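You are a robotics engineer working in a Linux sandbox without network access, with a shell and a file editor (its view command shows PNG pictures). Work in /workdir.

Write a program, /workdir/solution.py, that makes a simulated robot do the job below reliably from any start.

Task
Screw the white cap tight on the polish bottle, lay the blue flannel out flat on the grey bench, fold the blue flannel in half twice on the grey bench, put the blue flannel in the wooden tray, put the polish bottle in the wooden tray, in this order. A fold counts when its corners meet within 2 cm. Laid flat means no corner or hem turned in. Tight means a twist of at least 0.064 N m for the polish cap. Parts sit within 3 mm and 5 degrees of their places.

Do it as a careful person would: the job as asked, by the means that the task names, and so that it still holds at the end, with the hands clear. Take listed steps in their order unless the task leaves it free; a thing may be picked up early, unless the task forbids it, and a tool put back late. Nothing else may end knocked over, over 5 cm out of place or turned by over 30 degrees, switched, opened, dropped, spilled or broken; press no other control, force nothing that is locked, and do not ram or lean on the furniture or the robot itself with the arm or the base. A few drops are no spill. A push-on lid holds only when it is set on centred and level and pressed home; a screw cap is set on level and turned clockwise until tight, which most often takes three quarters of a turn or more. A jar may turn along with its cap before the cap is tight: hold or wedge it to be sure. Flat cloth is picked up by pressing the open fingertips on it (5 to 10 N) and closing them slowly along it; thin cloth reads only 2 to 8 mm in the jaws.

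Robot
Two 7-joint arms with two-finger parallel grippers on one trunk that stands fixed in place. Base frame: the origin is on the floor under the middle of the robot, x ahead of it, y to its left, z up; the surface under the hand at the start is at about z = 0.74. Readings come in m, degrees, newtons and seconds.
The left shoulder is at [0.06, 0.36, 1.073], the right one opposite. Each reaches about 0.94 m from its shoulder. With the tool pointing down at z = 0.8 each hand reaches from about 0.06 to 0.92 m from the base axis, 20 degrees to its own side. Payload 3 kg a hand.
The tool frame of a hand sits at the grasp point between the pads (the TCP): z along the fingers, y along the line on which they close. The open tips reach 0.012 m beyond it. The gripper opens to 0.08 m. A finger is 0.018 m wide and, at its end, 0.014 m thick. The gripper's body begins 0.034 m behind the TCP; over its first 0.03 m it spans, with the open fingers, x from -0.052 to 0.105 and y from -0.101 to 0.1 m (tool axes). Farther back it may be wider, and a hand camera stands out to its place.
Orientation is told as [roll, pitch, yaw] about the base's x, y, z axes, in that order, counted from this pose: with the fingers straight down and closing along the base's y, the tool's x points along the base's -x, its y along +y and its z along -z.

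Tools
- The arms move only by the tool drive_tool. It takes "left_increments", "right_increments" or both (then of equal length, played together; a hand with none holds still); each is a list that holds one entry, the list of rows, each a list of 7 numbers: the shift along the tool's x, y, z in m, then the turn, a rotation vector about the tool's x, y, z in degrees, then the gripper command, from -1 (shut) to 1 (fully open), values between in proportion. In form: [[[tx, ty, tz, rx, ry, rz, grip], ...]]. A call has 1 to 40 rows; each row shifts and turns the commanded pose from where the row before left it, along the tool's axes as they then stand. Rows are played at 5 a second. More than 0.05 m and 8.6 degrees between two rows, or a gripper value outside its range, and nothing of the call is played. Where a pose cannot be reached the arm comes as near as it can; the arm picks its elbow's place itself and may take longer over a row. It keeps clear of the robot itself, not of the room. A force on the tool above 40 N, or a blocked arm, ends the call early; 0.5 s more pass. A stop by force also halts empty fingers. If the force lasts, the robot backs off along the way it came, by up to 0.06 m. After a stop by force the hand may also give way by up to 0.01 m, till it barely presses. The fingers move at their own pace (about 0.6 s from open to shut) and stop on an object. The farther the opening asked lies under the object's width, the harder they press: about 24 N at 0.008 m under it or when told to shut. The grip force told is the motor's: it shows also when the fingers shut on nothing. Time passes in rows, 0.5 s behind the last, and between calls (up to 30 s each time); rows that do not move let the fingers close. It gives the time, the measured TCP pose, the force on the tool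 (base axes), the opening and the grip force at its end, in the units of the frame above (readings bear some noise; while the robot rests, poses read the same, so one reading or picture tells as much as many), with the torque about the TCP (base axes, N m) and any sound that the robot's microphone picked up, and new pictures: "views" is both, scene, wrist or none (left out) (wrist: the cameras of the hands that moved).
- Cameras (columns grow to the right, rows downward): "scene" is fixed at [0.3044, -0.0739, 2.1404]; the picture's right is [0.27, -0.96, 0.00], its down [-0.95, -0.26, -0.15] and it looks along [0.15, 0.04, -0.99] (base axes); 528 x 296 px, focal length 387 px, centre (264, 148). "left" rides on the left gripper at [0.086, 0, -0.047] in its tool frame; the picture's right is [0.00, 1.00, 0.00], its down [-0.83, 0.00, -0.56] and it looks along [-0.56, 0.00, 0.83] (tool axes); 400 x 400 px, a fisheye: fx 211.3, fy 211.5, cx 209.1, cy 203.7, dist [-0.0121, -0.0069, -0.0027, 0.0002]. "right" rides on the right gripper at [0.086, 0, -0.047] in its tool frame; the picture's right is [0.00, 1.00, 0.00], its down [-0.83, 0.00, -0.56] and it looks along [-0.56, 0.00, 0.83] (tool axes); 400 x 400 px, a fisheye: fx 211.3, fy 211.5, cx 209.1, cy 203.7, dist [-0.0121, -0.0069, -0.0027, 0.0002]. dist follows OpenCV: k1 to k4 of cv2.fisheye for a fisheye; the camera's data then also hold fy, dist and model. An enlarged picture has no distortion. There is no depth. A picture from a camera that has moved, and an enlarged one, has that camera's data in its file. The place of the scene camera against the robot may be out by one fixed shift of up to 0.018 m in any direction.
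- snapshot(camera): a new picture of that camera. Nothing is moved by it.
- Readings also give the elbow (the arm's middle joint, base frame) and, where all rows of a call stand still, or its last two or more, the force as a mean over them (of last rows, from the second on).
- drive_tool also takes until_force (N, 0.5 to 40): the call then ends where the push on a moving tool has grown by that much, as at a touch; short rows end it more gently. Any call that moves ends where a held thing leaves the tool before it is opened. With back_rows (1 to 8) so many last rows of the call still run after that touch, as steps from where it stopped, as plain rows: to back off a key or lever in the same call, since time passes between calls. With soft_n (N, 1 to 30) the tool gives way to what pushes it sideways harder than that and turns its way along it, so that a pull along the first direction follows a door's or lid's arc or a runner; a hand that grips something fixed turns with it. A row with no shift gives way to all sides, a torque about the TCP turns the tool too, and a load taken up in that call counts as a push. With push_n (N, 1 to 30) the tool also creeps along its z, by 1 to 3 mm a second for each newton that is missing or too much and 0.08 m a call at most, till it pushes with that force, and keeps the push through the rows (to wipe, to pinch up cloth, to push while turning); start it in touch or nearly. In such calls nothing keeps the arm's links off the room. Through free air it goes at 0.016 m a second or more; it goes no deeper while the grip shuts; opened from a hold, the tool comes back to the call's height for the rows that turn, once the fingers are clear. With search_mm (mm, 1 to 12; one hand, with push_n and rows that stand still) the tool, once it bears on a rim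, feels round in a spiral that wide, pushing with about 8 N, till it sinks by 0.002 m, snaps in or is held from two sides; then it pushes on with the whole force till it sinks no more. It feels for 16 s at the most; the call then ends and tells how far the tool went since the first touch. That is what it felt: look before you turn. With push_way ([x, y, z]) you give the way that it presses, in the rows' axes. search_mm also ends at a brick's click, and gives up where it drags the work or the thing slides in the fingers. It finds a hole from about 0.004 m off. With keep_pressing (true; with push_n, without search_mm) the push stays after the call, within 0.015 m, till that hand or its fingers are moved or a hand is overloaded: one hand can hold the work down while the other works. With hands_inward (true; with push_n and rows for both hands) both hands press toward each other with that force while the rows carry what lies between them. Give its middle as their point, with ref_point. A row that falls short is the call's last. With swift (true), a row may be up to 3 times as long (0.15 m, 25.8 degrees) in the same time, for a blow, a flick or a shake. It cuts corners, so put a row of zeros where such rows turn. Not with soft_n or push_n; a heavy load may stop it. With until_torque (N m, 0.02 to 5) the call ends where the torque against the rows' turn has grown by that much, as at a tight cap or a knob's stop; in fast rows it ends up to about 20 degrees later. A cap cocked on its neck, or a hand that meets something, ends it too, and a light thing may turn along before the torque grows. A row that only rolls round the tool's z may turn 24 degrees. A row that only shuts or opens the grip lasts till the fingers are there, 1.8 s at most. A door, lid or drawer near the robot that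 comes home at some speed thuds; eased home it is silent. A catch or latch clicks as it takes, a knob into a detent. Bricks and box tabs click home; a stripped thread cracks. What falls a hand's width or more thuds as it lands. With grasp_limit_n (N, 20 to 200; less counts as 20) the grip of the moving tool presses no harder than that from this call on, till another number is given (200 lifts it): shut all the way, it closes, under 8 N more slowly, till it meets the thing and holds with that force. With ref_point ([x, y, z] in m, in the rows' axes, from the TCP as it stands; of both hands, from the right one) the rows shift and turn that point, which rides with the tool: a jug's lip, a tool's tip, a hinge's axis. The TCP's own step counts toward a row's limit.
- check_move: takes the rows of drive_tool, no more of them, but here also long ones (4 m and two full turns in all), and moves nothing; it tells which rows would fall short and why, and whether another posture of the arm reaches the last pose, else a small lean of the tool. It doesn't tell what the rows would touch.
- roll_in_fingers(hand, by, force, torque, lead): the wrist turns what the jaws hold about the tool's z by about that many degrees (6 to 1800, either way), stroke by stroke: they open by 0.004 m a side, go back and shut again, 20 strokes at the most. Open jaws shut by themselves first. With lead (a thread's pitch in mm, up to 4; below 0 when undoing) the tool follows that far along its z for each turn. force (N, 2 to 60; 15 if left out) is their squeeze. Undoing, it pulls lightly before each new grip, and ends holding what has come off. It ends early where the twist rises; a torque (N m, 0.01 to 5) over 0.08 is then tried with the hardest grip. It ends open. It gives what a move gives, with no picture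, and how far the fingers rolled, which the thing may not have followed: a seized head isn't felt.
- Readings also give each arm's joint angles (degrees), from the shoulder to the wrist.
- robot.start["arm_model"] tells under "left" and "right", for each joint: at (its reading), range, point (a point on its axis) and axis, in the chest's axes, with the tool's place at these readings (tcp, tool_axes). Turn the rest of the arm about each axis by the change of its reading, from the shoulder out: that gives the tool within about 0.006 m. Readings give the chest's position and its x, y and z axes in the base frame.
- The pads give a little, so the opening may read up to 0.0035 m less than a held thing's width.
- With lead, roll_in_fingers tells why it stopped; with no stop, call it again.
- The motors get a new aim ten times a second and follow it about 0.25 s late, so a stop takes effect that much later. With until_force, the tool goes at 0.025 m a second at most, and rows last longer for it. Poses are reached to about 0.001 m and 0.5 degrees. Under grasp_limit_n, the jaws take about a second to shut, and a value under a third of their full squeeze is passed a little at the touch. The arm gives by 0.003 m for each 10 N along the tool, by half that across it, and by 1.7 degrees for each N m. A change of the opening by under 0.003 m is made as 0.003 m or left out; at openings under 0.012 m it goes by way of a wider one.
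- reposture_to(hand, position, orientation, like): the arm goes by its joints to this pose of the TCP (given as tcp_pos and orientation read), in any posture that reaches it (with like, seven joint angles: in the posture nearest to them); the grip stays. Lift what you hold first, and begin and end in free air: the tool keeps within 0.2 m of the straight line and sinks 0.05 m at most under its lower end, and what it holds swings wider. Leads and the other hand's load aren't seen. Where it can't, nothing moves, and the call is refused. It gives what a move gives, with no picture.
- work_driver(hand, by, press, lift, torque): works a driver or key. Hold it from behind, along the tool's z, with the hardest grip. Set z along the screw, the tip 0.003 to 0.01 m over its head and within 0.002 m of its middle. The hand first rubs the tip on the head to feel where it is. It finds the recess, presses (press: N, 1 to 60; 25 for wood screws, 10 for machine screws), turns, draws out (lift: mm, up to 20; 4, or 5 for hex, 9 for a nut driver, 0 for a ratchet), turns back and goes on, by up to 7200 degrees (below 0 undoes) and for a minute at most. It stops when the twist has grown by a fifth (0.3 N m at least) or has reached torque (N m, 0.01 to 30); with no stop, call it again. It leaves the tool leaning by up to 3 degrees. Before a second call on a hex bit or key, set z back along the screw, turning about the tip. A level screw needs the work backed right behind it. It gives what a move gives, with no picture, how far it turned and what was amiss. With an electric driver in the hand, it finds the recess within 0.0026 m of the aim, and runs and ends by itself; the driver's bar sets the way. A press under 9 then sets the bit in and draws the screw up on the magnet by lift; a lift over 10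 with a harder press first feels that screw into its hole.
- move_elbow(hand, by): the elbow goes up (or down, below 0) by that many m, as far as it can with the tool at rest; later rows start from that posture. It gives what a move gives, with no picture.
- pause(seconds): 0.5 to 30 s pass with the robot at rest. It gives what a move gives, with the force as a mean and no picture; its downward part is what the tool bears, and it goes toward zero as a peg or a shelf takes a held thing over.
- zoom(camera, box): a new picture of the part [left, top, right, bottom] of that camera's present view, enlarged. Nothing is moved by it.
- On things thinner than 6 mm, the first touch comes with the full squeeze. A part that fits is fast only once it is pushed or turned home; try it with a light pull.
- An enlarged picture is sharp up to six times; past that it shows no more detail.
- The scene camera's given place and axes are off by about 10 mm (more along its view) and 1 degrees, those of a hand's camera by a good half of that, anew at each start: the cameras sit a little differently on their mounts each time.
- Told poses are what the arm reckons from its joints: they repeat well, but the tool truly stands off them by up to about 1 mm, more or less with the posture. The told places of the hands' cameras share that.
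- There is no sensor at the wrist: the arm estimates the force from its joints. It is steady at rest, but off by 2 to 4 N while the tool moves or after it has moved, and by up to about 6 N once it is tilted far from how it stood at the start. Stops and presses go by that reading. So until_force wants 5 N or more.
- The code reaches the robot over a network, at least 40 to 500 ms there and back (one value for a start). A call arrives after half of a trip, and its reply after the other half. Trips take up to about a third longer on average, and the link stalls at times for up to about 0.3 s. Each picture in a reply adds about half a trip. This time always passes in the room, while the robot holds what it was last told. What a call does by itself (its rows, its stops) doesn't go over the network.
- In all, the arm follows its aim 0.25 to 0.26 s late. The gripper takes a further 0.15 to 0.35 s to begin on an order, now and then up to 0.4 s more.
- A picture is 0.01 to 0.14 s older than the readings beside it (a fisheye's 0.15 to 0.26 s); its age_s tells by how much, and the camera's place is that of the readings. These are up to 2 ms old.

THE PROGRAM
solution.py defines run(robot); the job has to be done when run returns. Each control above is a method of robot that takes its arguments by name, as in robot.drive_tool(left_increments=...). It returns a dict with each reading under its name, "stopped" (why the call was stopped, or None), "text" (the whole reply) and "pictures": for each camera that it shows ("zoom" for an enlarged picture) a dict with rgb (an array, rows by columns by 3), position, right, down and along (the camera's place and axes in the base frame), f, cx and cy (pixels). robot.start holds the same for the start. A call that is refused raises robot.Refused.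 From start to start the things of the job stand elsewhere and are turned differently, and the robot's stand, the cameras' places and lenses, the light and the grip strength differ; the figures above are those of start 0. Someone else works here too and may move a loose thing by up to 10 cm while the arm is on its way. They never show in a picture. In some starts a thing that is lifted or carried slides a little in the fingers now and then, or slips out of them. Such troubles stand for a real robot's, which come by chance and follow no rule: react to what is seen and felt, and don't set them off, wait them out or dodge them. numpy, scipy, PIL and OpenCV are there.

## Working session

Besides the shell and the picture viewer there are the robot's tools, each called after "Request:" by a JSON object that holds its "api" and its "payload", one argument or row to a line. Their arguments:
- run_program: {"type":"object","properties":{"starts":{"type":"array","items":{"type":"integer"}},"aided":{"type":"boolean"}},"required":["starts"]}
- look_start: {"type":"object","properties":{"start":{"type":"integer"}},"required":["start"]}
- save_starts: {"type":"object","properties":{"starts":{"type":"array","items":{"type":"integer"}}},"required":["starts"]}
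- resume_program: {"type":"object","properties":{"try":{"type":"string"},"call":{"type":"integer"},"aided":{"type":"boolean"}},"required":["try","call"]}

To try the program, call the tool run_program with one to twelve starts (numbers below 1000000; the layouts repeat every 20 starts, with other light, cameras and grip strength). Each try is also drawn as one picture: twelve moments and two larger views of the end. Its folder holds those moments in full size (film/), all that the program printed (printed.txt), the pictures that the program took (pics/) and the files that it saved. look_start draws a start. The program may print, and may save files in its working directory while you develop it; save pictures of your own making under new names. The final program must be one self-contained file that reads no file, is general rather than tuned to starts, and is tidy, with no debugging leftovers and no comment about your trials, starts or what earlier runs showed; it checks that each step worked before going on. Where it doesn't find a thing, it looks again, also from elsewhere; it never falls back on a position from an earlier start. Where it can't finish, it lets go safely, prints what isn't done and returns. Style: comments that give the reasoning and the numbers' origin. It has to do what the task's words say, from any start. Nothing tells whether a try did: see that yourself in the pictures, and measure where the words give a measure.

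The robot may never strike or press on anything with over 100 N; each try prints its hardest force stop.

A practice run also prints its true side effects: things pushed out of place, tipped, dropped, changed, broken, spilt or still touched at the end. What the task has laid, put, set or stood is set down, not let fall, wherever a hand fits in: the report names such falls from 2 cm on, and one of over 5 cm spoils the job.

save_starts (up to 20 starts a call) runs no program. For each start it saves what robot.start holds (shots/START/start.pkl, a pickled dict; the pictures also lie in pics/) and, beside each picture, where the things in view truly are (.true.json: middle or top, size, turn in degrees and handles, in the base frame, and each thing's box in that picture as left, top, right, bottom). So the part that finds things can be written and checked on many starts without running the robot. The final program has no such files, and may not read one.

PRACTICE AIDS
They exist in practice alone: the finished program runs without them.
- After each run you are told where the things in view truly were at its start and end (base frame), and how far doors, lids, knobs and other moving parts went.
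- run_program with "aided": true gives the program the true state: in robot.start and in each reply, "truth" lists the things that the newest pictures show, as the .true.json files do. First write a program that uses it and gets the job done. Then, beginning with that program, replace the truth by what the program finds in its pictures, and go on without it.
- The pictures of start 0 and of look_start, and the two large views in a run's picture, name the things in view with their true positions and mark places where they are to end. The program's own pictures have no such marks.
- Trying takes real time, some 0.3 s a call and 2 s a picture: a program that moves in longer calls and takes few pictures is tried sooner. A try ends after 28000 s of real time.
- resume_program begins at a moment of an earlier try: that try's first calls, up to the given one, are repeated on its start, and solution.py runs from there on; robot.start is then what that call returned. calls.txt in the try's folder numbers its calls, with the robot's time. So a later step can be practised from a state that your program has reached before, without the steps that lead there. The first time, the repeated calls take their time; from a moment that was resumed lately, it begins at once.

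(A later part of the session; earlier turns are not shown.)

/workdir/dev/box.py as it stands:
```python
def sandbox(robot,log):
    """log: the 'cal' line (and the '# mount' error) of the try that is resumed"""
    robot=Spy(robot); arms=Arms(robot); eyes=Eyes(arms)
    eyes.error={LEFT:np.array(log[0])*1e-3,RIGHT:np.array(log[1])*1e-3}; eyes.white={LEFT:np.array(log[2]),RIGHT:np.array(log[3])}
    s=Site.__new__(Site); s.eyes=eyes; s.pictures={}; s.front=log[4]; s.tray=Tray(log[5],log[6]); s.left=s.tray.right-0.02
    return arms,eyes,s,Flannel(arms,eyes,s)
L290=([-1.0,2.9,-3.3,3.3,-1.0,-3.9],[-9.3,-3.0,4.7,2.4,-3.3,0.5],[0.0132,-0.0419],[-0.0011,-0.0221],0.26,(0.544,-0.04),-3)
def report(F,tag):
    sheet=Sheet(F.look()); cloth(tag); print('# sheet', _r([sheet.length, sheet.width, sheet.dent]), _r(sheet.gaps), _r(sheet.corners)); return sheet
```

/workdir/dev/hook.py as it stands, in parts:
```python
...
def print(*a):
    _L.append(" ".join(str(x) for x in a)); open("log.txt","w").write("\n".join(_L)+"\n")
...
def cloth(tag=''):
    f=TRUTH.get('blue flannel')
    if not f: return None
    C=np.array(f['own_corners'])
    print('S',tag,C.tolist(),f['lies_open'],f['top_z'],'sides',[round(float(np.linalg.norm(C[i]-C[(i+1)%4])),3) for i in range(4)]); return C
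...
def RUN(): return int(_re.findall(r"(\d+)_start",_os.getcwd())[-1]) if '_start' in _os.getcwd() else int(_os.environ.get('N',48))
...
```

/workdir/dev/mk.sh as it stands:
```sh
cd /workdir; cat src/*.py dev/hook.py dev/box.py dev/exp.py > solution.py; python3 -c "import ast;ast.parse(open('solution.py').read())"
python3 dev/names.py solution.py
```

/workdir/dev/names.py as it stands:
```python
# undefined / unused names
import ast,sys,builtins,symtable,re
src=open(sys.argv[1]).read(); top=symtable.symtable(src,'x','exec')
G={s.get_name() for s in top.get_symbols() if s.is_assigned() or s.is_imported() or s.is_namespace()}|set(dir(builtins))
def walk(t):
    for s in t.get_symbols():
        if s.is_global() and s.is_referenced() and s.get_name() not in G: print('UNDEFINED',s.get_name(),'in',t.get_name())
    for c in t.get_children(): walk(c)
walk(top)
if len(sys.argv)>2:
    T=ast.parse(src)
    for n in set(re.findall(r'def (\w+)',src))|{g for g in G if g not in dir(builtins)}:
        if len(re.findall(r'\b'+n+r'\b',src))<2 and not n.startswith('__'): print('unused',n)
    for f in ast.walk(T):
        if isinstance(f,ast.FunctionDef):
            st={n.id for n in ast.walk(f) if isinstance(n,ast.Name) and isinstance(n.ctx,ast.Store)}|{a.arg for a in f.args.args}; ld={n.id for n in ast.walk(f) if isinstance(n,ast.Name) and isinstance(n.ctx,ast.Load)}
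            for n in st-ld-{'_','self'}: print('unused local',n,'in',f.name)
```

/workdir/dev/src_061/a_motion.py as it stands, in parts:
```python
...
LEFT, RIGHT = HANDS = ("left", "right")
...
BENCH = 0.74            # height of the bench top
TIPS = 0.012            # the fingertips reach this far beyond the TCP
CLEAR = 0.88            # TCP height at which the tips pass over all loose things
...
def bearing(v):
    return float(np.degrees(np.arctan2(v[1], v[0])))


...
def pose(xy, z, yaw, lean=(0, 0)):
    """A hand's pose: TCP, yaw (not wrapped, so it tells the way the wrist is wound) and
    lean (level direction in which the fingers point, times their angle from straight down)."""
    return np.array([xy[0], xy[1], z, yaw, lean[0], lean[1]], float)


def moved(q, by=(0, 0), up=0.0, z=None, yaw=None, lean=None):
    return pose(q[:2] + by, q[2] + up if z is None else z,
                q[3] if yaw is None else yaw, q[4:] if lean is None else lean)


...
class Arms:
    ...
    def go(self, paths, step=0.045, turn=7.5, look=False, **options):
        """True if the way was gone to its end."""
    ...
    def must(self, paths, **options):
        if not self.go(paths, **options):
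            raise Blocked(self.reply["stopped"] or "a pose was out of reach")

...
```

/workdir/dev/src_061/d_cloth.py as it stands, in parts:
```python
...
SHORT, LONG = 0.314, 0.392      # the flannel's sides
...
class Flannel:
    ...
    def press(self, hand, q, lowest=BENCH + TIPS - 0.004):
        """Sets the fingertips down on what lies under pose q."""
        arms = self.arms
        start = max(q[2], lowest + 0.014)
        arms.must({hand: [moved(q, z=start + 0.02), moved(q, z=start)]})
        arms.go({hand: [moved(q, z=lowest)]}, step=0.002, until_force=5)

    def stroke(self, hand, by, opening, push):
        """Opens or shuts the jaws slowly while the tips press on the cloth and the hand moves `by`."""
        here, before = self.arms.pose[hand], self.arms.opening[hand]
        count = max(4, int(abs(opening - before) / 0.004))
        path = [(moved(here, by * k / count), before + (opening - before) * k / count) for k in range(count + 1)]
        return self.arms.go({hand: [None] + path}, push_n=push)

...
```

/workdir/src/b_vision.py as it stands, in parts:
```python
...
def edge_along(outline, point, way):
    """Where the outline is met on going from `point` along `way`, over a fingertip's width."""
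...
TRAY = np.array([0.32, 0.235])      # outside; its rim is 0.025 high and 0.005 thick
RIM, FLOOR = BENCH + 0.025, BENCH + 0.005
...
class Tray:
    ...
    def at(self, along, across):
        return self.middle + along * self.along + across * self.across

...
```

View /workdir/dev/m.png

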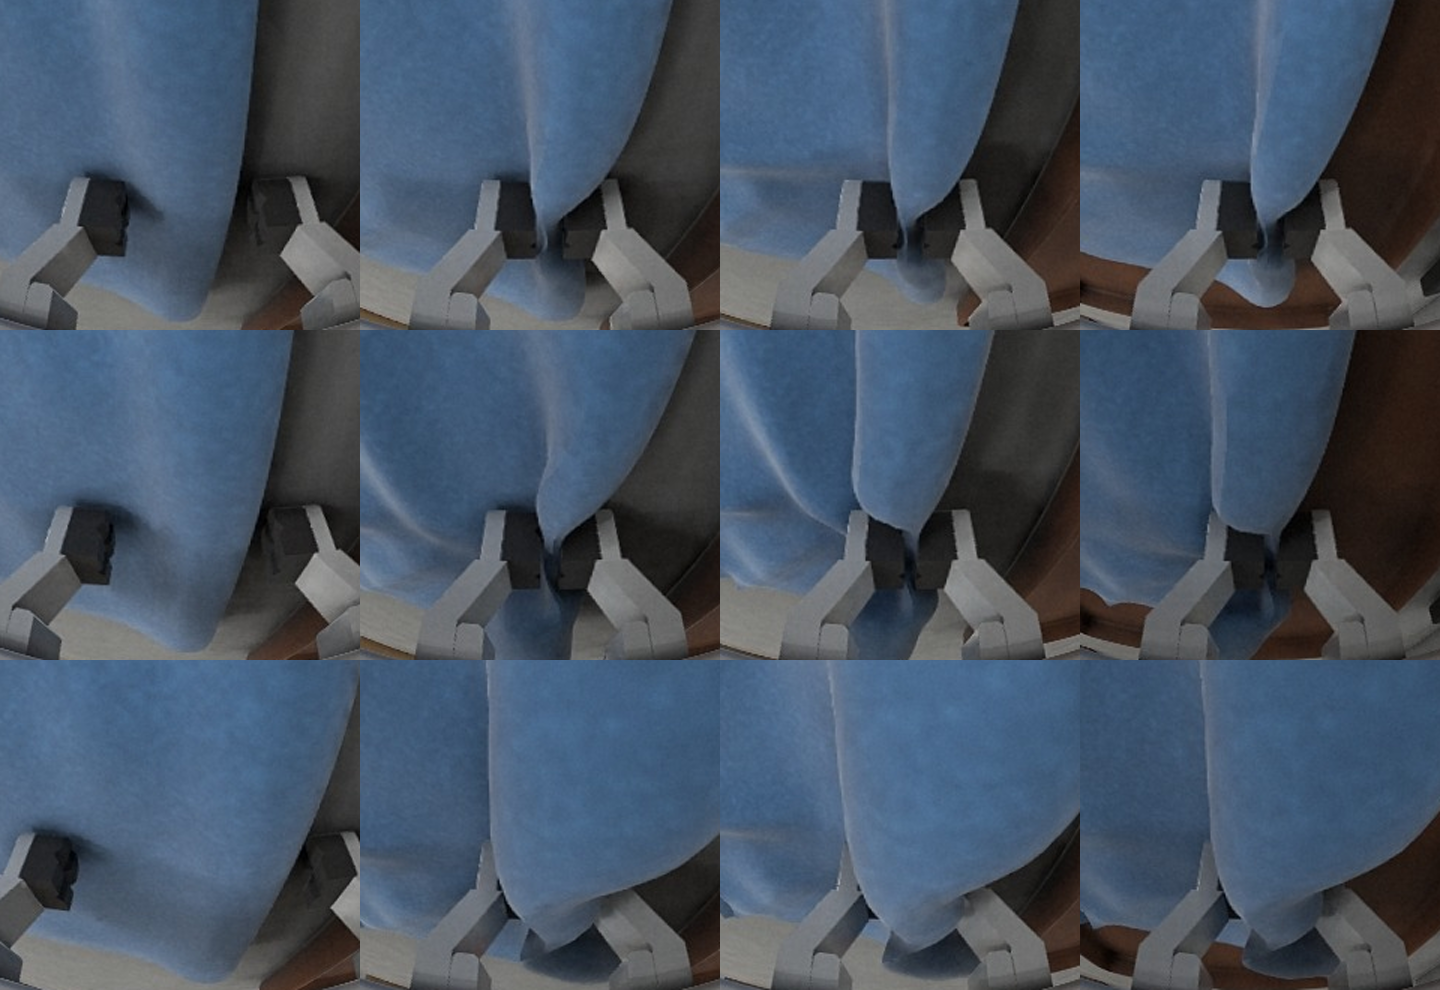

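```bash
cd /workdir; cat > dev/exp.py <<'E'
def by_ridge(F,sheet,span,inset,push,zt=0.812):
    arms,tray=F.arms,F.site.tray; hand=RIGHT
    room=TRAY/2-0.005; along=-(room[0]-LONG/4-0.018)
    edge=edge_along(sheet.outline,sheet.middle,sheet.left); inward=-sheet.left
    q=pose(edge+inward*(span/2+inset),BENCH+TIPS+0.006,bearing(sheet.ahead))
    arms.must({hand:[(moved(q,z=0.93),span),moved(q,up=0.04),moved(q,up=0.018)]},turn=8.4)
    arms.go({hand:[moved(q,up=-0.01)]},step=0.002,until_force=5,look=True); cloth('touch')
    count=int(span/0.004)
    arms.go({hand:[None]*2+[(None,span*max(0,1-k/count)) for k in range(count+1)]+[None]*2},push_n=push,look=True); cloth('shut')
    arms.must({hand:[moved(arms.pose[hand],up=0.02,lean=(0,0))]},look=True); cloth('scoop')
    here=arms.pose[hand]
    end=pose(tray.at(along,room[1]-0.02-(span+inset)),0.77,bearing(tray.along)); way=(end-here)[:2]
    arms.must({hand:[moved(here,0.08*way,z=zt),moved(end,-0.55*way,z=zt)]},step=0.012,look=True); cloth('half')
    arms.must({hand:[moved(end,-0.3*way,z=0.785),end]},step=0.012,look=True); cloth('down')
    arms.go({hand:[moved(end,z=FLOOR+TIPS-0.002)]},step=0.002,until_force=5)
    F.stroke(hand,tray.across*span/2,span,5); cloth('open')
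    arms.must({hand:[moved(arms.pose[hand],z=CLEAR)]},step=0.02)
    F.middle,F.radius=tray.at(along,0),0.15
def run(robot):
    arms,eyes,site,F=sandbox(robot,L290); n=RUN()
    try:
        F.middle,F.radius=np.array([0.49,-0.27]),0.15
        sheet=report(F,'fold2')
        v={63:(0.045,0.015,8),64:(0.065,0.015,8)}.get(n,(0.045,0.015,8)); print('# variant',v)
        by_ridge(F,sheet,*v)
        report(F,'tray')
    except Failed as e: print('FAILED',e)
E
sh dev/mk.sh; BOX=2 N=63 python3 dev/mock.py 290 FAILED Not '# trouble' | tail -3
```

```text
290 t=39
```

Request:
{"api": "resume_program", "payload": {
  "try": "055_start290",
  "call": 113,
  "aided": true
}}

```text
start 290: the program ran to its end; ended at 306 s after 14 calls; force stops 0; side effects: none; picture: runs/063_start290/film.png
truly, at the start (base frame, m): polish bottle middle [0.317, 0.033, 0.792], turned -2.0 degrees; polish cap middle [0.322, -0.068, 0.748], turned -65.0 degrees; blue flannel middle [0.526, -0.468, 0.763], its own corners [[0.434, -0.427, 0.75], [0.52, -0.465, 0.741], [0.678, -0.508, 0.741], [0.493, -0.341, 0.741]], 29% lying open; grey bench top [0.695, 0.068, 0.74], turned -90.0 degrees; care tray top [0.544, -0.04, 0.745], turned -93.0 degrees; white power plug middle [0.413, 0.131, 0.745], turned -168.0 degrees; black power plug middle [0.463, 0.138, 0.745], turned -170.0 degrees; orange patch plug middle [0.363, 0.172, 0.746], turned -160.0 degrees; wooden tray middle [0.544, -0.04, 0.752], turned -93.0 degrees; white power lead middle [0.413, 0.24, 0.742]; blue patch plug middle [0.313, 0.255, 0.746], turned -162.0 degrees; orange patch lead middle [0.363, 0.275, 0.743]; black power lead middle [0.463, 0.29, 0.742]
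truly, at the end (base frame, m): polish bottle middle [0.317, 0.033, 0.792], turned -2.0 degrees; polish cap middle [0.322, -0.068, 0.748], turned -65.0 degrees; blue flannel middle [0.499, -0.081, 0.752], its own corners [[0.575, -0.151, 0.786], [0.569, -0.137, 0.787], [0.581, -0.13, 0.755], [0.571, -0.158, 0.783]], 25% lying open; grey bench top [0.695, 0.068, 0.74], turned -90.0 degrees; care tray top [0.544, -0.04, 0.745], turned -93.0 degrees; blue patch plug middle [0.313, 0.615, 0.746], turned -162.0 degrees; orange patch lead middle [0.363, 0.595, 0.743]; black power lead middle [0.413, 0.58, 0.742]; white power lead middle [0.463, 0.63, 0.742]; orange patch plug middle [0.363, 0.492, 0.746], turned -160.0 degrees; white power plug middle [0.463, 0.521, 0.745], turned -168.0 degrees; blue patch lead middle [0.313, 0.435, 0.743]; black power plug middle [0.413, 0.428, 0.745], turned -170.0 degrees; black power plug middle [0.463, 0.442, 0.745], turned -170.0 degrees; orange patch plug middle [0.363, 0.378, 0.746], turned -160.0 degrees; wooden tray middle [0.544, -0.04, 0.752], turned -93.0 degrees
```

Request:
{"api": "resume_program", "payload": {
  "try": "055_start290",
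  "call": 113,
  "aided": true
}}

```text
start 290: the program ran to its end; ended at 312 s after 14 calls; force stops 0; side effects: none; picture: runs/064_start290/film.png
truly, at the start (base frame, m): polish bottle middle [0.317, 0.033, 0.792], turned -2.0 degrees; polish cap middle [0.322, -0.068, 0.748], turned -65.0 degrees; blue flannel middle [0.526, -0.468, 0.763], its own corners [[0.434, -0.427, 0.75], [0.52, -0.465, 0.741], [0.678, -0.508, 0.741], [0.493, -0.341, 0.741]], 29% lying open; grey bench top [0.695, 0.068, 0.74], turned -90.0 degrees; care tray top [0.544, -0.04, 0.745], turned -93.0 degrees; white power plug middle [0.413, 0.131, 0.745], turned -168.0 degrees; black power plug middle [0.463, 0.138, 0.745], turned -170.0 degrees; orange patch plug middle [0.363, 0.172, 0.746], turned -160.0 degrees; wooden tray middle [0.544, -0.04, 0.752], turned -93.0 degrees; white power lead middle [0.413, 0.24, 0.742]; blue patch plug middle [0.313, 0.255, 0.746], turned -162.0 degrees; orange patch lead middle [0.363, 0.275, 0.743]; black power lead middle [0.463, 0.29, 0.742]
truly, at the end (base frame, m): polish bottle middle [0.317, 0.033, 0.792], turned -2.0 degrees; polish cap middle [0.322, -0.068, 0.748], turned -65.0 degrees; blue flannel middle [0.508, -0.07, 0.753], its own corners [[0.596, -0.141, 0.757], [0.594, -0.138, 0.762], [0.594, -0.126, 0.756], [0.575, -0.154, 0.791]], 24% lying open; grey bench top [0.695, 0.068, 0.74], turned -90.0 degrees; care tray top [0.544, -0.04, 0.745], turned -93.0 degrees; blue patch plug middle [0.313, 0.615, 0.746], turned -162.0 degrees; orange patch lead middle [0.363, 0.595, 0.743]; black power lead middle [0.413, 0.58, 0.742]; white power lead middle [0.463, 0.63, 0.742]; orange patch plug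 middle [0.363, 0.492, 0.746], turned -160.0 degrees; white power plug middle [0.463, 0.521, 0.745], turned -168.0 degrees; blue patch lead middle [0.313, 0.435, 0.743]; black power plug middle [0.413, 0.428, 0.745], turned -170.0 degrees; black power plug middle [0.463, 0.442, 0.745], turned -170.0 degrees; orange patch plug middle [0.363, 0.378, 0.746], turned -160.0 degrees; wooden tray middle [0.544, -0.04, 0.752], turned -93.0 degrees
```

```bash
cd /workdir; python3 dev/st.py '06[34]*' '.' '.' | cut -c1-200; python3 - <<'E'
import cv2,numpy as np,glob
rows=[]
for r in ('063','064'):
    fs=sorted(glob.glob(f'runs/{r}_start290/c*_right.jpg'))
    rows.append(np.hstack([cv2.resize(cv2.imread(f)[150:370,90:330],(300,275),interpolation=cv2.INTER_CUBIC) for f in fs[1:6]]))
cv2.imwrite('dev/m.png',np.vstack(rows))
E
```

```text
== 064_start290
 fold2   0.26 top21 z3,11,11,1 (4,-5) (1,-12) (1,-6) at (586,-346) MAX 15 w79.5
  # sheet [0.199, 0.161, 0.001] [0.001, 0.003, 0.0, 0.003] [[0.395, -0.193], [0.392, -0.353], [0.588, -0.356], [0.597, -0.195]]
  # variant (0.065, 0.015, 8)
 touch   0.26 top20 z3,11,11,1 (4,-4) (1,-11) (1,-5) at (586,-346) MAX 14 w64.4
 shut    0.24 top34 z5,14,12,1 (3,-3) (-2,-4) (-6,6) at (588,-351) MAX 14 w7.2
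 scoop   0.23 top44 z5,14,11,1 (3,-3) (-2,-3) (-7,7) at (588,-349) MAX 15 w7.0
 half    0.21 top79 z12,18,11,1 (9,20) (5,22) (2,34) at (579,-260) MAX 35 w7.0
 down    0.22 top53 z21,24,17,53 (18,18) (15,20) (13,31) at (575,-163) MAX 49 w7.2
 open    0.23 top51 z17,22,16,51 (21,14) (19,17) (19,29) at (575,-155) MAX 49 w64.7
 tray    0.24 top51 z17,22,16,51 (21,13) (19,16) (19,28) at (575,-154) MAX 48 w64.4
  # sheet [0.193, 0.153, 0.005] [0.001, 0.003, 0.006, 0.001] [[0.418, 0.003], [0.404, -0.144], [0.593, -0.171], [0.614, -0.014]]
== 063_start290
 fold2   0.26 top21 z3,11,11,1 (4,-5) (1,-12) (1,-6) at (586,-346) MAX 15 w79.5
  # sheet [0.199, 0.161, 0.001] [0.001, 0.003, 0.001, 0.003] [[0.395, -0.193], [0.392, -0.353], [0.588, -0.356], [0.596, -0.195]]
  # variant (0.045, 0.015, 8)
 touch   0.27 top20 z3,11,11,1 (4,-4) (1,-12) (1,-5) at (586,-346) MAX 15 w44.4
 shut    0.26 top25 z3,14,11,1 (4,-4) (0,-10) (-10,3) at (588,-354) MAX 17 w2.0
 scoop   0.25 top37 z3,13,11,1 (4,-5) (0,-11) (-10,4) at (588,-353) MAX 18 w2.0
 half    0.25 top75 z3,13,13,1 (4,-4) (-1,-9) (4,48) at (577,-280) MAX 57 w2.0
 down    0.25 top52 z48,52,16,43 (4,6) (-3,19) (8,34) at (571,-164) MAX 44 w2.0
 open    0.25 top47 z46,47,15,43 (4,7) (-2,21) (10,28) at (571,-158) MAX 40 w45.5
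 tray    0.25 top47 z46,47,15,43 (4,7) (-2,21) (10,28) at (571,-158) MAX 40 w45.5
  # sheet [0.202, 0.163, 0.002] [0.001, 0.004, 0.002, 0.014] [[0.411, 0.005], [0.379, -0.147], [0.576, -0.166], [0.618, 0.005]]
```

View /workdir/dev/m.png

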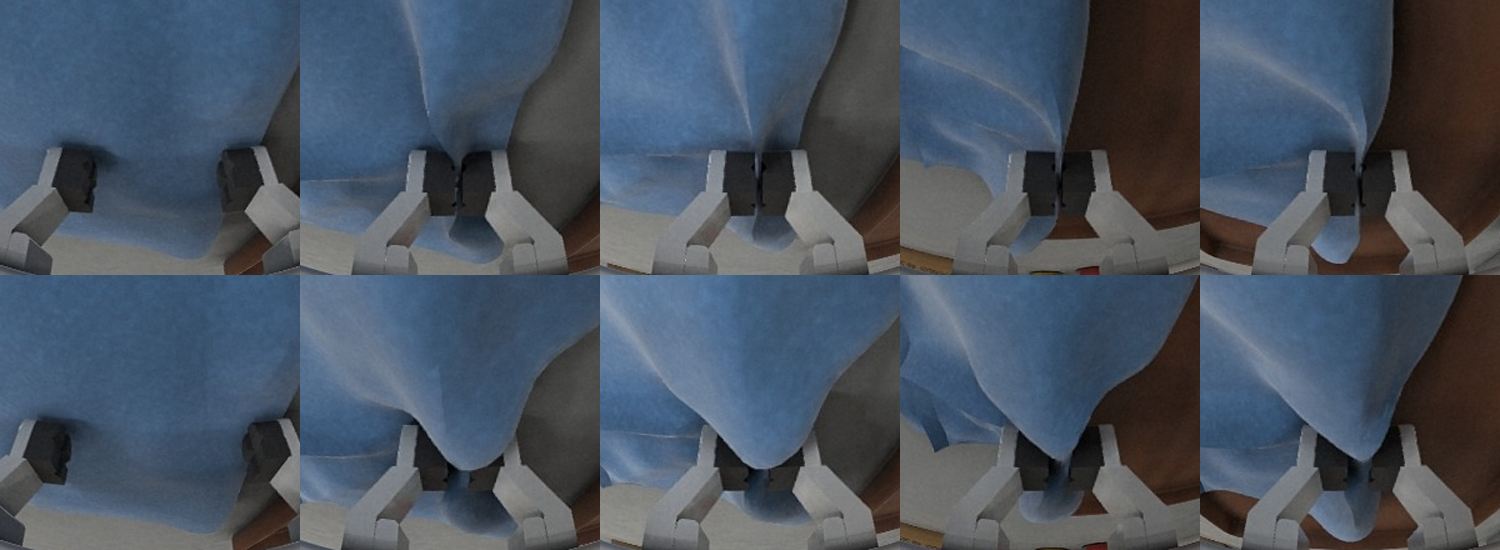

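```bash
cd /workdir; grep -v "^S" runs/063_start290/log.txt | cut -c1-110 | sed -n 4,7p; grep -v "^S" runs/057_start290/log.txt | cut -c1-110 | sed -n 4,7p; grep -v "^S" runs/058_start290/log.txt | cut -c1-110 | sed -n 4,7p; cat > dev/exp.py <<'E'
def by_spine(F,sheet,span,tilt,follow,push,zt=0.812,out=0.004):
    arms,tray=F.arms,F.site.tray; hand=RIGHT
    room=TRAY/2-0.005; along=-(room[0]-LONG/4-0.018)
    edge=edge_along(sheet.outline,sheet.middle,sheet.left); inward=-sheet.left
    q=pose(edge+inward*(span/2-out-TIPS*np.sin(np.radians(tilt))),BENCH+TIPS+0.004,bearing(sheet.ahead),inward*tilt)
    arms.must({hand:[(moved(q,z=0.93),span),moved(q,up=0.04),moved(q,up=0.015)]},turn=8.4)
    arms.go({hand:[moved(q,up=-0.008)]},step=0.002,until_force=5); cloth('touch')
    here,count=arms.pose[hand],int(span/0.004)
    arms.go({hand:[None]*4+[(moved(here,follow*inward*span/2*np.clip((k-1)/count,0,1-0.007/span)),span*max(0,1-k/count)) for k in range(1,count+2)]+[None]*2},push_n=push,look=True); cloth('shut')
    arms.must({hand:[moved(arms.pose[hand],up=0.02,lean=(0,0))]},look=True); cloth('scoop')
    here=arms.pose[hand]
    end=pose(tray.at(along,room[1]-0.02-(span-out)),0.77,bearing(tray.along)); way=(end-here)[:2]
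    arms.must({hand:[moved(here,0.08*way,z=zt),moved(end,-0.55*way,z=zt)]},step=0.012,look=True); cloth('half')
    arms.must({hand:[moved(end,-0.3*way,z=0.785),end]},step=0.012,look=True); cloth('down')
    arms.must({hand:[(moved(end,tray.across*0.02*k/4),0.036*k/4) for k in range(1,5)]+[None]*2+[moved(end,tray.across*0.02,z=CLEAR)]},step=0.02)
    F.middle,F.radius=tray.at(along,0),0.15
def run(robot):
    arms,eyes,site,F=sandbox(robot,L290); n=RUN()
    try:
        F.middle,F.radius=np.array([0.49,-0.27]),0.15
        sheet=report(F,'fold2')
        v={65:(0.046,2,1,14),66:(0.036,2,1,14)}.get(n,(0.046,2,1,14)); print('# variant',v)
        by_spine(F,sheet,*v)
        report(F,'tray')
    except Failed as e: print('FAILED',e)
E
sh dev/mk.sh; BOX=2 N=63 python3 dev/mock.py 290 FAILED Not '# trouble' | tail -3
```

```text
# variant (0.045, 0.015, 8)
4 by_ridge:1649 t277+4.2(5) r[0.493, -0.233, 0.775][0, 0, -1] w44.4 F[-1, 1, -1]  
5 by_ridge:1650 t280+2.9(14) r[0.494, -0.232, 0.759][0, 0, -1] w44.4 F[0, 1, 1] stopped in row 11 (right hand)
6 by_ridge:1652 t287+7.0(38) r[0.494, -0.231, 0.758][0, 0, -1] w2.0 F[0, 2, 8]  
3 by_spine:1236 t274+4.4(4) r[0.493, -0.208, 0.772][-5, 0, -1] w36.2 F[1, 0, 1]  
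4 by_spine:1237 t277+2.9(9) r[0.494, -0.206, 0.755][-5, 0, -1] w36.2 F[0, 0, -1] stopped in row 11 (right hand
5 by_spine:1239 t282+5.2(26) r[0.495, -0.206, 0.756][-5, 0, -1] w7.8 F[0, 2, 7]  
6 by_spine:1240 t284+1.2(8) r[0.494, -0.207, 0.772][0, 0, 0] w7.0 F[-1, 0, -2]  
3 by_spine:1236 t274+4.2(5) r[0.494, -0.214, 0.773][-5, 0, -1] w45.5 F[1, 0, 0]  
4 by_spine:1237 t277+2.9(9) r[0.493, -0.212, 0.756][-5, 0, -1] w45.5 F[0, 1, -1] stopped in row 11 (right hand
5 by_spine:1239 t282+5.2(30) r[0.494, -0.211, 0.756][-5, 0, 0] w4.9 F[-1, 1, 7]  
6 by_spine:1240 t284+1.7(11) r[0.493, -0.212, 0.774][0, 0, -1] w3.2 F[1, 0, -2]  
290 t=34
```

Request:
{"api": "resume_program", "payload": {
  "try": "055_start290",
  "call": 113,
  "aided": true
}}

```text
start 290: the program ran to its end; ended at 301 s after 12 calls; force stops 0; side effects: none; picture: runs/065_start290/film.png
truly, at the start (base frame, m): polish bottle middle [0.317, 0.033, 0.792], turned -2.0 degrees; polish cap middle [0.322, -0.068, 0.748], turned -65.0 degrees; blue flannel middle [0.526, -0.468, 0.763], its own corners [[0.434, -0.427, 0.75], [0.52, -0.465, 0.741], [0.678, -0.508, 0.741], [0.493, -0.341, 0.741]], 29% lying open; grey bench top [0.695, 0.068, 0.74], turned -90.0 degrees; care tray top [0.544, -0.04, 0.745], turned -93.0 degrees; white power plug middle [0.413, 0.131, 0.745], turned -168.0 degrees; black power plug middle [0.463, 0.138, 0.745], turned -170.0 degrees; orange patch plug middle [0.363, 0.172, 0.746], turned -160.0 degrees; wooden tray middle [0.544, -0.04, 0.752], turned -93.0 degrees; white power lead middle [0.413, 0.24, 0.742]; blue patch plug middle [0.313, 0.255, 0.746], turned -162.0 degrees; orange patch lead middle [0.363, 0.275, 0.743]; black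 power lead middle [0.463, 0.29, 0.742]
truly, at the end (base frame, m): polish bottle middle [0.317, 0.033, 0.792], turned -2.0 degrees; polish cap middle [0.322, -0.068, 0.748], turned -65.0 degrees; blue flannel middle [0.514, -0.036, 0.749], its own corners [[0.605, -0.117, 0.749], [0.602, -0.118, 0.759], [0.615, -0.089, 0.754], [0.602, -0.114, 0.746]], 27% lying open; grey bench top [0.695, 0.068, 0.74], turned -90.0 degrees; care tray top [0.544, -0.04, 0.745], turned -93.0 degrees; blue patch plug middle [0.313, 0.615, 0.746], turned -162.0 degrees; orange patch lead middle [0.363, 0.595, 0.743]; black power lead middle [0.413, 0.58, 0.742]; white power lead middle [0.463, 0.63, 0.742]; orange patch plug middle [0.363, 0.492, 0.746], turned -160.0 degrees; white power plug middle [0.463, 0.521, 0.745], turned -168.0 degrees; blue patch lead middle [0.313, 0.435, 0.743]; black power plug middle [0.413, 0.428, 0.745], turned -170.0 degrees; black power plug middle [0.463, 0.442, 0.745], turned -170.0 degrees; orange patch plug middle [0.363, 0.378, 0.746], turned -160.0 degrees; wooden tray middle [0.544, -0.04, 0.752], turned -93.0 degrees
```

Request:
{"api": "resume_program", "payload": {
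  "try": "055_start290",
  "call": 113,
  "aided": true
}}

```text
start 290: the program ran to its end; ended at 300 s after 12 calls; force stops 0; side effects: none; picture: runs/066_start290/film.png
truly, at the start (base frame, m): polish bottle middle [0.317, 0.033, 0.792], turned -2.0 degrees; polish cap middle [0.322, -0.068, 0.748], turned -65.0 degrees; blue flannel middle [0.526, -0.468, 0.763], its own corners [[0.434, -0.427, 0.75], [0.52, -0.465, 0.741], [0.678, -0.508, 0.741], [0.493, -0.341, 0.741]], 29% lying open; grey bench top [0.695, 0.068, 0.74], turned -90.0 degrees; care tray top [0.544, -0.04, 0.745], turned -93.0 degrees; white power plug middle [0.413, 0.131, 0.745], turned -168.0 degrees; black power plug middle [0.463, 0.138, 0.745], turned -170.0 degrees; orange patch plug middle [0.363, 0.172, 0.746], turned -160.0 degrees; wooden tray middle [0.544, -0.04, 0.752], turned -93.0 degrees; white power lead middle [0.413, 0.24, 0.742]; blue patch plug middle [0.313, 0.255, 0.746], turned -162.0 degrees; orange patch lead middle [0.363, 0.275, 0.743]; black power lead middle [0.463, 0.29, 0.742]
truly, at the end (base frame, m): polish bottle middle [0.317, 0.033, 0.792], turned -2.0 degrees; polish cap middle [0.322, -0.068, 0.748], turned -65.0 degrees; blue flannel middle [0.51, -0.03, 0.749], its own corners [[0.602, -0.109, 0.748], [0.599, -0.112, 0.758], [0.601, -0.102, 0.757], [0.599, -0.105, 0.746]], 25% lying open; grey bench top [0.695, 0.068, 0.74], turned -90.0 degrees; care tray top [0.545, -0.039, 0.745], turned -93.0 degrees; blue patch plug middle [0.313, 0.615, 0.746], turned -162.0 degrees; orange patch lead middle [0.363, 0.595, 0.743]; black power lead middle [0.413, 0.58, 0.742]; white power lead middle [0.463, 0.63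, 0.742]; orange patch plug middle [0.363, 0.492, 0.746], turned -160.0 degrees; white power plug middle [0.463, 0.521, 0.745], turned -168.0 degrees; blue patch lead middle [0.313, 0.435, 0.743]; black power plug middle [0.413, 0.428, 0.745], turned -170.0 degrees; black power plug middle [0.463, 0.442, 0.745], turned -170.0 degrees; orange patch plug middle [0.363, 0.378, 0.746], turned -160.0 degrees; wooden tray middle [0.545, -0.039, 0.752], turned -93.0 degrees
```

```bash
cd /workdir; python3 dev/st.py '06[56]*' '.' 'variant' | cut -c1-200; grep -v "^S" runs/065_start290/log.txt | cut -c1-110 | sed -n 4,7p; python3 - <<'E'
import cv2,numpy as np,glob
rows=[]
for r in ('065','066'):
    fs=sorted(glob.glob(f'runs/{r}_start290/c*_right.jpg'))
    rows.append(np.hstack([cv2.resize(cv2.imread(f)[150:370,90:330],(300,275),interpolation=cv2.INTER_CUBIC) for f in fs[1:5]]))
cv2.imwrite('dev/m.png',np.vstack(rows))
E
```

```text
== 066_start290
 fold2   0.26 top21 z3,11,11,1 (4,-5) (1,-12) (1,-6) at (586,-346) MAX 15 w79.5
  # variant (0.036, 2, 1, 14)
 touch   0.26 top21 z3,11,12,1 (4,-5) (1,-12) (1,-6) at (586,-346) MAX 15 w36.2
 shut    0.25 top21 z2,10,11,1 (4,-4) (0,-12) (1,-6) at (586,-345) MAX 15 w11.6
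 scoop   0.22 top59 z3,11,12,1 (4,-4) (0,-11) (0,-4) at (586,-342) MAX 14 w3.5
 half    0.2 top99 z2,8,9,1 (4,-4) (0,-13) (1,-5) at (589,-222) MAX 14 w3.5
 down    0.22 top62 z9,18,18,6 (3,-3) (0,-7) (2,3) at (599,-107) MAX 13 w4.1
 tray    0.25 top28 z8,18,17,6 (3,-4) (0,-7) (2,3) at (599,-105) MAX 13 w36.5
== 065_start290
 fold2   0.26 top21 z3,11,11,1 (4,-5) (1,-12) (1,-6) at (586,-346) MAX 15 w79.5
  # variant (0.046, 2, 1, 14)
 touch   0.26 top21 z3,11,11,1 (4,-5) (1,-12) (1,-6) at (586,-346) MAX 15 w45.5
 shut    0.24 top30 z2,11,12,1 (4,-4) (0,-11) (0,-5) at (582,-350) MAX 14 w8.7
 scoop   0.23 top62 z3,14,10,1 (4,-4) (0,-10) (8,9) at (583,-352) MAX 21 w3.2
 half    0.21 top89 z3,13,8,1 (3,-4) (0,-9) (11,19) at (596,-231) MAX 30 w3.2
 down    0.23 top59 z9,19,13,6 (3,-2) (0,-4) (13,26) at (602,-116) MAX 33 w3.2
 tray    0.27 top28 z9,19,14,6 (3,-3) (0,-4) (13,25) at (602,-114) MAX 32 w35.7
# variant (0.046, 2, 1, 14)
4 by_spine:1649 t277+4.2(4) r[0.493, -0.214, 0.77][-2, 0, -1] w45.5 F[-1, 1, -1]  
5 by_spine:1650 t280+2.9(10) r[0.494, -0.213, 0.755][-2, 0, -1] w45.5 F[1, 2, 0] stopped in row 11 (right hand
6 by_spine:1652 t285+5.0(26) r[0.495, -0.231, 0.755][-2, 0, 0] w8.7 F[-1, 5, 14]  
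```

View /workdir/dev/m.png

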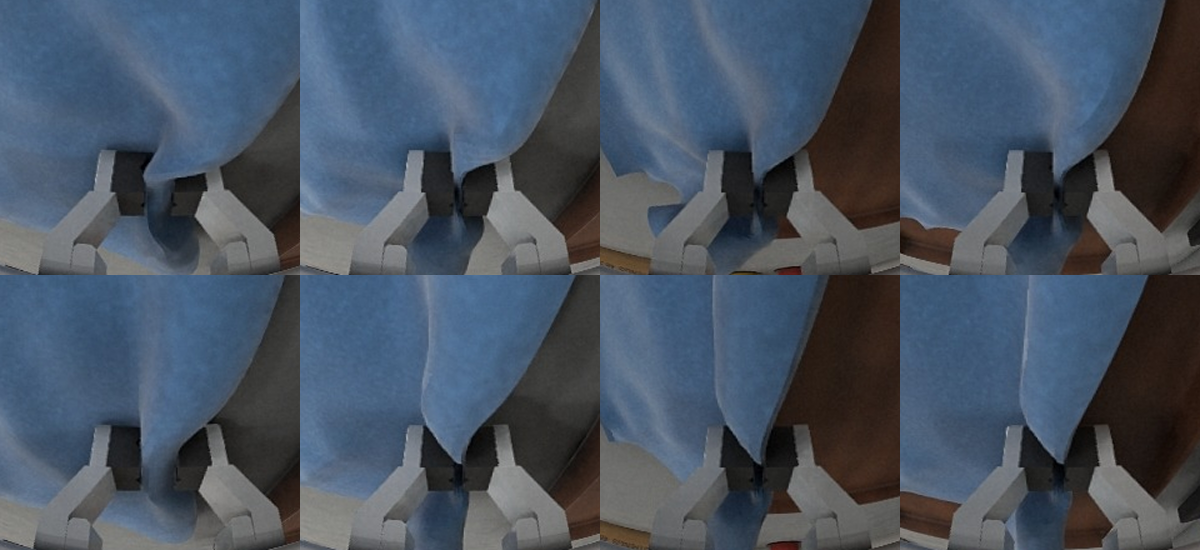

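```bash
cd /workdir; cat > dev/exp.py <<'E'
def by_wall(F,sheet,D,up,push):
    arms,tray=F.arms,F.site.tray; hand=RIGHT
    room=TRAY/2-0.005; along=-(room[0]-LONG/4-0.018)
    edge=edge_along(sheet.outline,sheet.middle,sheet.left)
    yaw=bearing(sheet.left)
    q=pose(edge-D*sheet.left,0.77,yaw)
    arms.must({hand:[(moved(arms.pose[hand],z=max(CLEAR,arms.pose[hand][2])),0.08),moved(q,z=CLEAR)]},turn=8.4)
    F.press(hand,q); z=arms.pose[hand][2]
    wall=tray.at(along,-TRAY[1]/2); yaw=bearing(tray.across)
    arms.go({hand:[None,pose(wall-(D+0.01)*tray.across,z,yaw),pose(wall-(D-up/2)*tray.across,z,yaw)]},step=0.006,turn=5,push_n=push,look=True); cloth('wall')
    arms.go({hand:[None,pose(wall-(D-up)*tray.across,z,yaw)]},step=0.006,turn=5,push_n=push,look=True); cloth('wall')
    here=arms.pose[hand]
    arms.must({hand:[moved(here,up=0.006),moved(here,-0.03*tray.across,up=0.03),moved(here,-0.03*tray.across,z=0.86)]},step=0.02,look=True); cloth('stood')
    q=pose(wall-0.008*tray.across,RIM+TIPS+0.003,bearing(tray.along))
    arms.must({hand:[(moved(q,z=0.86),0.06),moved(q,up=0.04)]},turn=8.4,look=True)
    arms.must({hand:[q]},step=0.01,look=True)
    arms.must({hand:[(None,w) for w in np.linspace(0.055,0,7)]+[None]*2},look=True); cloth('shut')
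    here=arms.pose[hand]
    end=pose(tray.at(along,room[1]-0.02-0.035),0.77,bearing(tray.along)); way=(end-here)[:2]; zt=0.812
    arms.must({hand:[moved(here,0.05*way,z=zt),moved(end,-0.55*way,z=zt)]},step=0.012,look=True); cloth('half')
    arms.must({hand:[moved(end,-0.3*way,z=0.785),end]},step=0.012,look=True); cloth('down')
    arms.must({hand:[(moved(end,tray.across*0.02*k/4),0.036*k/4) for k in range(1,5)]+[None]*2+[moved(end,tray.across*0.02,z=CLEAR)]},step=0.02)
    F.middle,F.radius=tray.at(along,0),0.15
def run(robot):
    arms,eyes,site,F=sandbox(robot,L290); n=RUN()
    try:
        F.middle,F.radius=np.array([0.49,-0.27]),0.15
        sheet=report(F,'fold2')
        v={67:(0.07,0.04,5)}.get(n,(0.07,0.04,5)); print('# variant',v)
        by_wall(F,sheet,*v)
        report(F,'tray')
    except Failed as e: print('FAILED',e)
E
sh dev/mk.sh; BOX=2 N=63 python3 dev/mock.py 290 FAILED Not '# trouble' | tail -3
```

```text
290 t=46
```

Request:
{"api": "resume_program", "payload": {
  "try": "055_start290",
  "call": 113,
  "aided": true
}}

```text
start 290: the program ran to its end; ended at 311 s after 17 calls; force stops 0; side effects: none; picture: runs/067_start290/film.png
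truly, at the start (base frame, m): polish bottle middle [0.317, 0.033, 0.792], turned -2.0 degrees; polish cap middle [0.322, -0.068, 0.748], turned -65.0 degrees; blue flannel middle [0.526, -0.468, 0.763], its own corners [[0.434, -0.427, 0.75], [0.52, -0.465, 0.741], [0.678, -0.508, 0.741], [0.493, -0.341, 0.741]], 29% lying open; grey bench top [0.695, 0.068, 0.74], turned -90.0 degrees; care tray top [0.544, -0.04, 0.745], turned -93.0 degrees; white power plug middle [0.413, 0.131, 0.745], turned -168.0 degrees; black power plug middle [0.463, 0.138, 0.745], turned -170.0 degrees; orange patch plug middle [0.363, 0.172, 0.746], turned -160.0 degrees; wooden tray middle [0.544, -0.04, 0.752], turned -93.0 degrees; white power lead middle [0.413, 0.24, 0.742]; blue patch plug middle [0.313, 0.255, 0.746], turned -162.0 degrees; orange patch lead middle [0.363, 0.275, 0.743]; black power lead middle [0.463, 0.29, 0.742]
truly, at the end (base frame, m): polish bottle middle [0.317, 0.033, 0.792], turned -2.0 degrees; polish cap middle [0.322, -0.068, 0.748], turned -65.0 degrees; blue flannel middle [0.499, -0.21, 0.745], its own corners [[0.589, -0.287, 0.743], [0.585, -0.294, 0.751], [0.586, -0.287, 0.752], [0.585, -0.283, 0.741]], 25% lying open; grey bench top [0.695, 0.068, 0.74], turned -90.0 degrees; care tray top [0.547, -0.025, 0.745], turned -94.0 degrees; blue patch plug middle [0.313, 0.615, 0.746], turned -162.0 degrees; orange patch lead middle [0.363, 0.595, 0.743]; black power lead middle [0.413, 0.58, 0.742]; white power lead middle [0.463, 0.63, 0.742]; orange patch plug middle [0.363, 0.492, 0.746], turned -160.0 degrees; white power plug middle [0.463, 0.521, 0.745], turned -168.0 degrees; blue patch lead middle [0.313, 0.435, 0.743]; black power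 plug middle [0.413, 0.428, 0.745], turned -170.0 degrees; black power plug middle [0.463, 0.442, 0.745], turned -170.0 degrees; orange patch plug middle [0.363, 0.378, 0.746], turned -160.0 degrees; wooden tray middle [0.547, -0.025, 0.752], turned -94.0 degrees
```

```bash
cd /workdir; python3 dev/st.py '067*' '.' 'variant' | cut -c1-200; python3 - <<'E'
import cv2,numpy as np,glob
fs=sorted(glob.glob(f'runs/067_start290/c*_right.jpg'))
ims=[cv2.resize(cv2.imread(f)[60:380,40:360],(320,320),interpolation=cv2.INTER_CUBIC) for f in fs[1:9]]
cv2.imwrite('dev/m.png',np.vstack([np.hstack(ims[:4]),np.hstack(ims[4:])]))
E
```

```text
== 067_start290
 fold2   0.26 top21 z3,11,11,1 (4,-5) (1,-12) (1,-6) at (586,-346) MAX 15 w79.5
  # variant (0.07, 0.04, 5)
 wall    0.24 top29 z3,11,12,1 (4,-4) (0,-11) (0,-5) at (586,-293) MAX 14 w79.5
 wall    0.23 top31 z3,12,12,1 (4,-5) (0,-11) (1,-5) at (586,-274) MAX 15 w79.5
 stood   0.25 top28 z3,11,12,1 (4,-4) (0,-11) (1,-4) at (585,-283) MAX 14 w79.5
 shut    0.25 top28 z3,11,12,1 (4,-4) (0,-11) (1,-4) at (585,-283) MAX 14 w0.0
 half    0.25 top28 z3,11,12,1 (4,-4) (0,-11) (1,-4) at (585,-283) MAX 14 w0.0
 down    0.25 top28 z3,11,12,1 (4,-4) (0,-11) (1,-4) at (585,-283) MAX 14 w0.0
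 tray    0.25 top28 z3,11,12,1 (4,-4) (0,-11) (1,-4) at (585,-283) MAX 14 w36.0
```

View /workdir/dev/m.png

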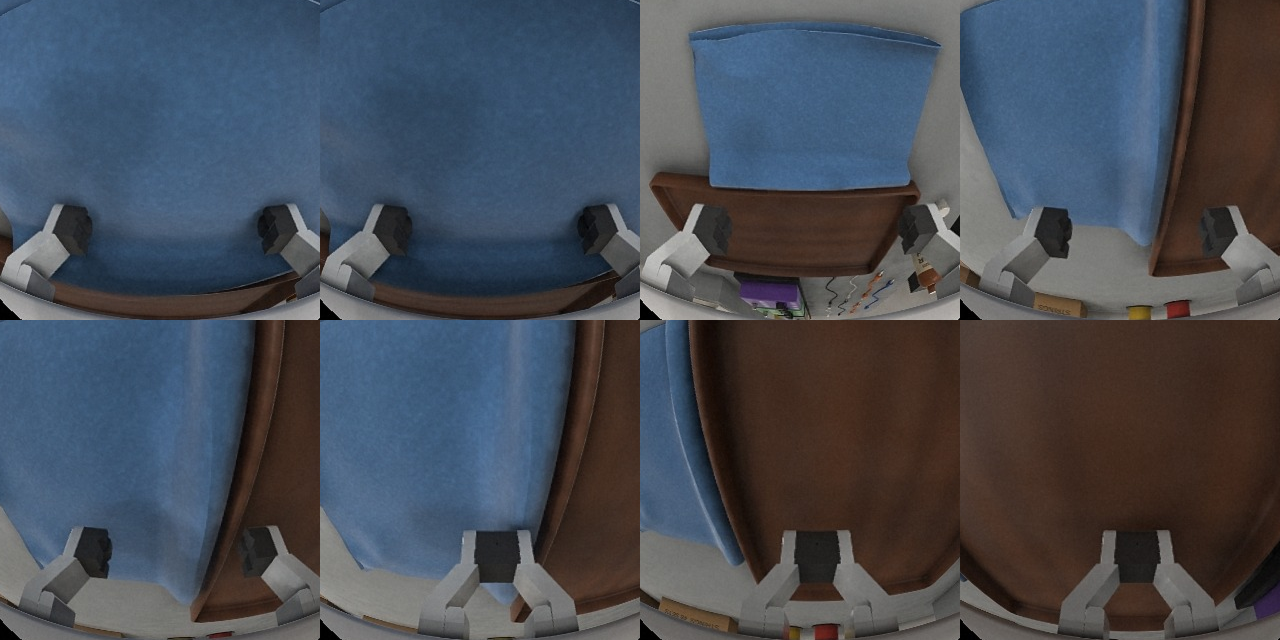

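```bash
cd /workdir; for s in 960 973; do grep -n "into_tray\|gather\|# transfer\|^S s\|^S d\|^S t" runs/060_start$s/log.txt | tail -14 | cut -c1-190; done; python3 - <<'E'
import cv2,numpy as np,glob,re
rows=[]
for s in (960,973):
    ns=[int(l.split()[0]) for l in open(f'runs/060_start{s}/log.txt') if re.match(r'\d+ into_tray:1[12]',l)]
    fs=[f for n in ns for f in glob.glob(f'runs/060_start{s}/c{n:03d}_*.jpg')][:3]
    print(fs)
    rows.append(np.hstack([cv2.resize(cv2.imread(f)[80:380,50:350],(400,400),interpolation=cv2.INTER_CUBIC) for f in fs]))
cv2.imwrite('dev/m.png',np.vstack(rows))
E
```

```text
146:S swept [[0.636, -0.187, 0.741], [0.354, -0.222, 0.749], [0.353, -0.224, 0.743], [0.63, -0.194, 0.741]] 0.47 0.761 sides [0.284, 0.006, 0.279, 0.009]
172:S slid [[0.634, -0.335, 0.743], [0.629, -0.335, 0.752], [0.63, -0.327, 0.752], [0.628, -0.328, 0.741]] 0.26 0.758 sides [0.01, 0.008, 0.011, 0.009]
173:141 into_tray:1176 t324+3.8(4) r[0.561, -0.175, 0.82][-5, 0, -9] w34.3 F[0, 0, 2]  
174:# transfer right [-0.0, -0.0]
175:142 gather:995 t325+1.0(1) r[0.561, -0.176, 0.767][-5, 0, -9] w34.3 F[1, 2, 1]  
176:143 gather:997 t328+2.4(7) r[0.561, -0.175, 0.755][-5, 0, -9] w34.3 F[0, 1, 0] stopped in row 9 (right hand): the force on the tool changed by as much as was asked; the commanded pose no
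177:144 gather:1001 t333+5.1(21) r[0.562, -0.176, 0.763][-5, 0, -10] w2.8 F[1, -1, 9]  
178:S swept [[0.634, -0.332, 0.742], [0.63, -0.33, 0.754], [0.643, -0.301, 0.76], [0.629, -0.325, 0.741]] 0.25 0.78 sides [0.013, 0.032, 0.034, 0.009]
179:145 into_tray:1180 t334+1.0(4) r[0.561, -0.175, 0.78][0, 0, -9] w2.8 F[2, 0, 1]  
180:S scoop [[0.636, -0.326, 0.742], [0.631, -0.323, 0.754], [0.644, -0.296, 0.757], [0.63, -0.319, 0.741]] 0.24 0.785 sides [0.013, 0.03, 0.031, 0.009]
181:146 into_tray:1184 t339+5.6(33) r[0.609, 0.048, 0.77][0, 0, -12] w2.8 F[1, -1, 0]  
182:S down [[0.677, -0.109, 0.747], [0.672, -0.107, 0.758], [0.693, -0.075, 0.759], [0.67, -0.106, 0.746]] 0.26 0.775 sides [0.012, 0.038, 0.041, 0.008]
183:147 into_tray:1188 t342+3.0(8) r[0.613, 0.066, 0.88][0, 0, -12] w35.7 F[1, 0, -1]  
185:S tray [[0.677, -0.108, 0.747], [0.673, -0.106, 0.758], [0.696, -0.074, 0.757], [0.67, -0.105, 0.746]] 0.27 0.767 sides [0.012, 0.039, 0.042, 0.008]
246:S swept [[0.698, -0.266, 0.741], [0.438, -0.273, 0.741], [0.432, -0.27, 0.773], [0.72, -0.277, 0.748]] 0.46 0.773 sides [0.26, 0.033, 0.289, 0.026]
274:S slid [[0.616, -0.216, 0.741], [0.616, -0.227, 0.761], [0.617, -0.249, 0.754], [0.609, -0.24, 0.748]] 0.26 0.761 sides [0.023, 0.023, 0.013, 0.026]
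275:226 into_tray:1176 t484+3.9(4) r[0.7, -0.094, 0.82][-5, 0, 2] w34.3 F[-1, 0, -1]  
276:# transfer right [0.0, -0.001]
277:227 gather:995 t485+1.1(1) r[0.7, -0.094, 0.769][-5, 0, 2] w34.3 F[-1, 0, 1]  
278:228 gather:997 t487+2.2(6) r[0.7, -0.095, 0.756][-5, 0, 2] w34.3 F[0, 1, 1] stopped in row 8 (right hand): the force on the tool changed by as much as was asked; the commanded pose now l
279:229 gather:1001 t491+3.2(15) r[0.701, -0.094, 0.755][-5, 0, 2] w2.1 F[0, 1, 7]  
280:S swept [[0.616, -0.218, 0.741], [0.614, -0.22, 0.76], [0.617, -0.25, 0.752], [0.608, -0.242, 0.747]] 0.26 0.766 sides [0.019, 0.031, 0.013, 0.026]
281:230 into_tray:1180 t492+1.1(6) r[0.7, -0.096, 0.772][0, 0, 2] w2.1 F[0, 0, 0]  
282:S scoop [[0.616, -0.218, 0.741], [0.615, -0.22, 0.76], [0.617, -0.25, 0.752], [0.608, -0.242, 0.747]] 0.25 0.773 sides [0.019, 0.031, 0.013, 0.026]
283:231 into_tray:1184 t497+5.6(27) r[0.679, 0.132, 0.771][0, 0, 5] w2.1 F[1, 0, 0]  
284:S down [[0.603, -0.007, 0.747], [0.601, 0.002, 0.764], [0.607, -0.037, 0.76], [0.597, -0.03, 0.755]] 0.27 0.772 sides [0.019, 0.04, 0.013, 0.025]
285:232 into_tray:1188 t500+3.2(9) r[0.678, 0.153, 0.88][1, -2, 4] w35.7 F[-1, 2, 0]  
287:S tray [[0.603, -0.006, 0.746], [0.6, 0.002, 0.764], [0.607, -0.036, 0.759], [0.597, -0.03, 0.755]] 0.27 0.771 sides [0.02, 0.039, 0.012, 0.026]
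['runs/060_start960/c141_right.jpg', 'runs/060_start960/c145_right.jpg', 'runs/060_start960/c146_right.jpg']
['runs/060_start973/c226_right.jpg', 'runs/060_start973/c230_right.jpg', 'runs/060_start973/c231_right.jpg']
```

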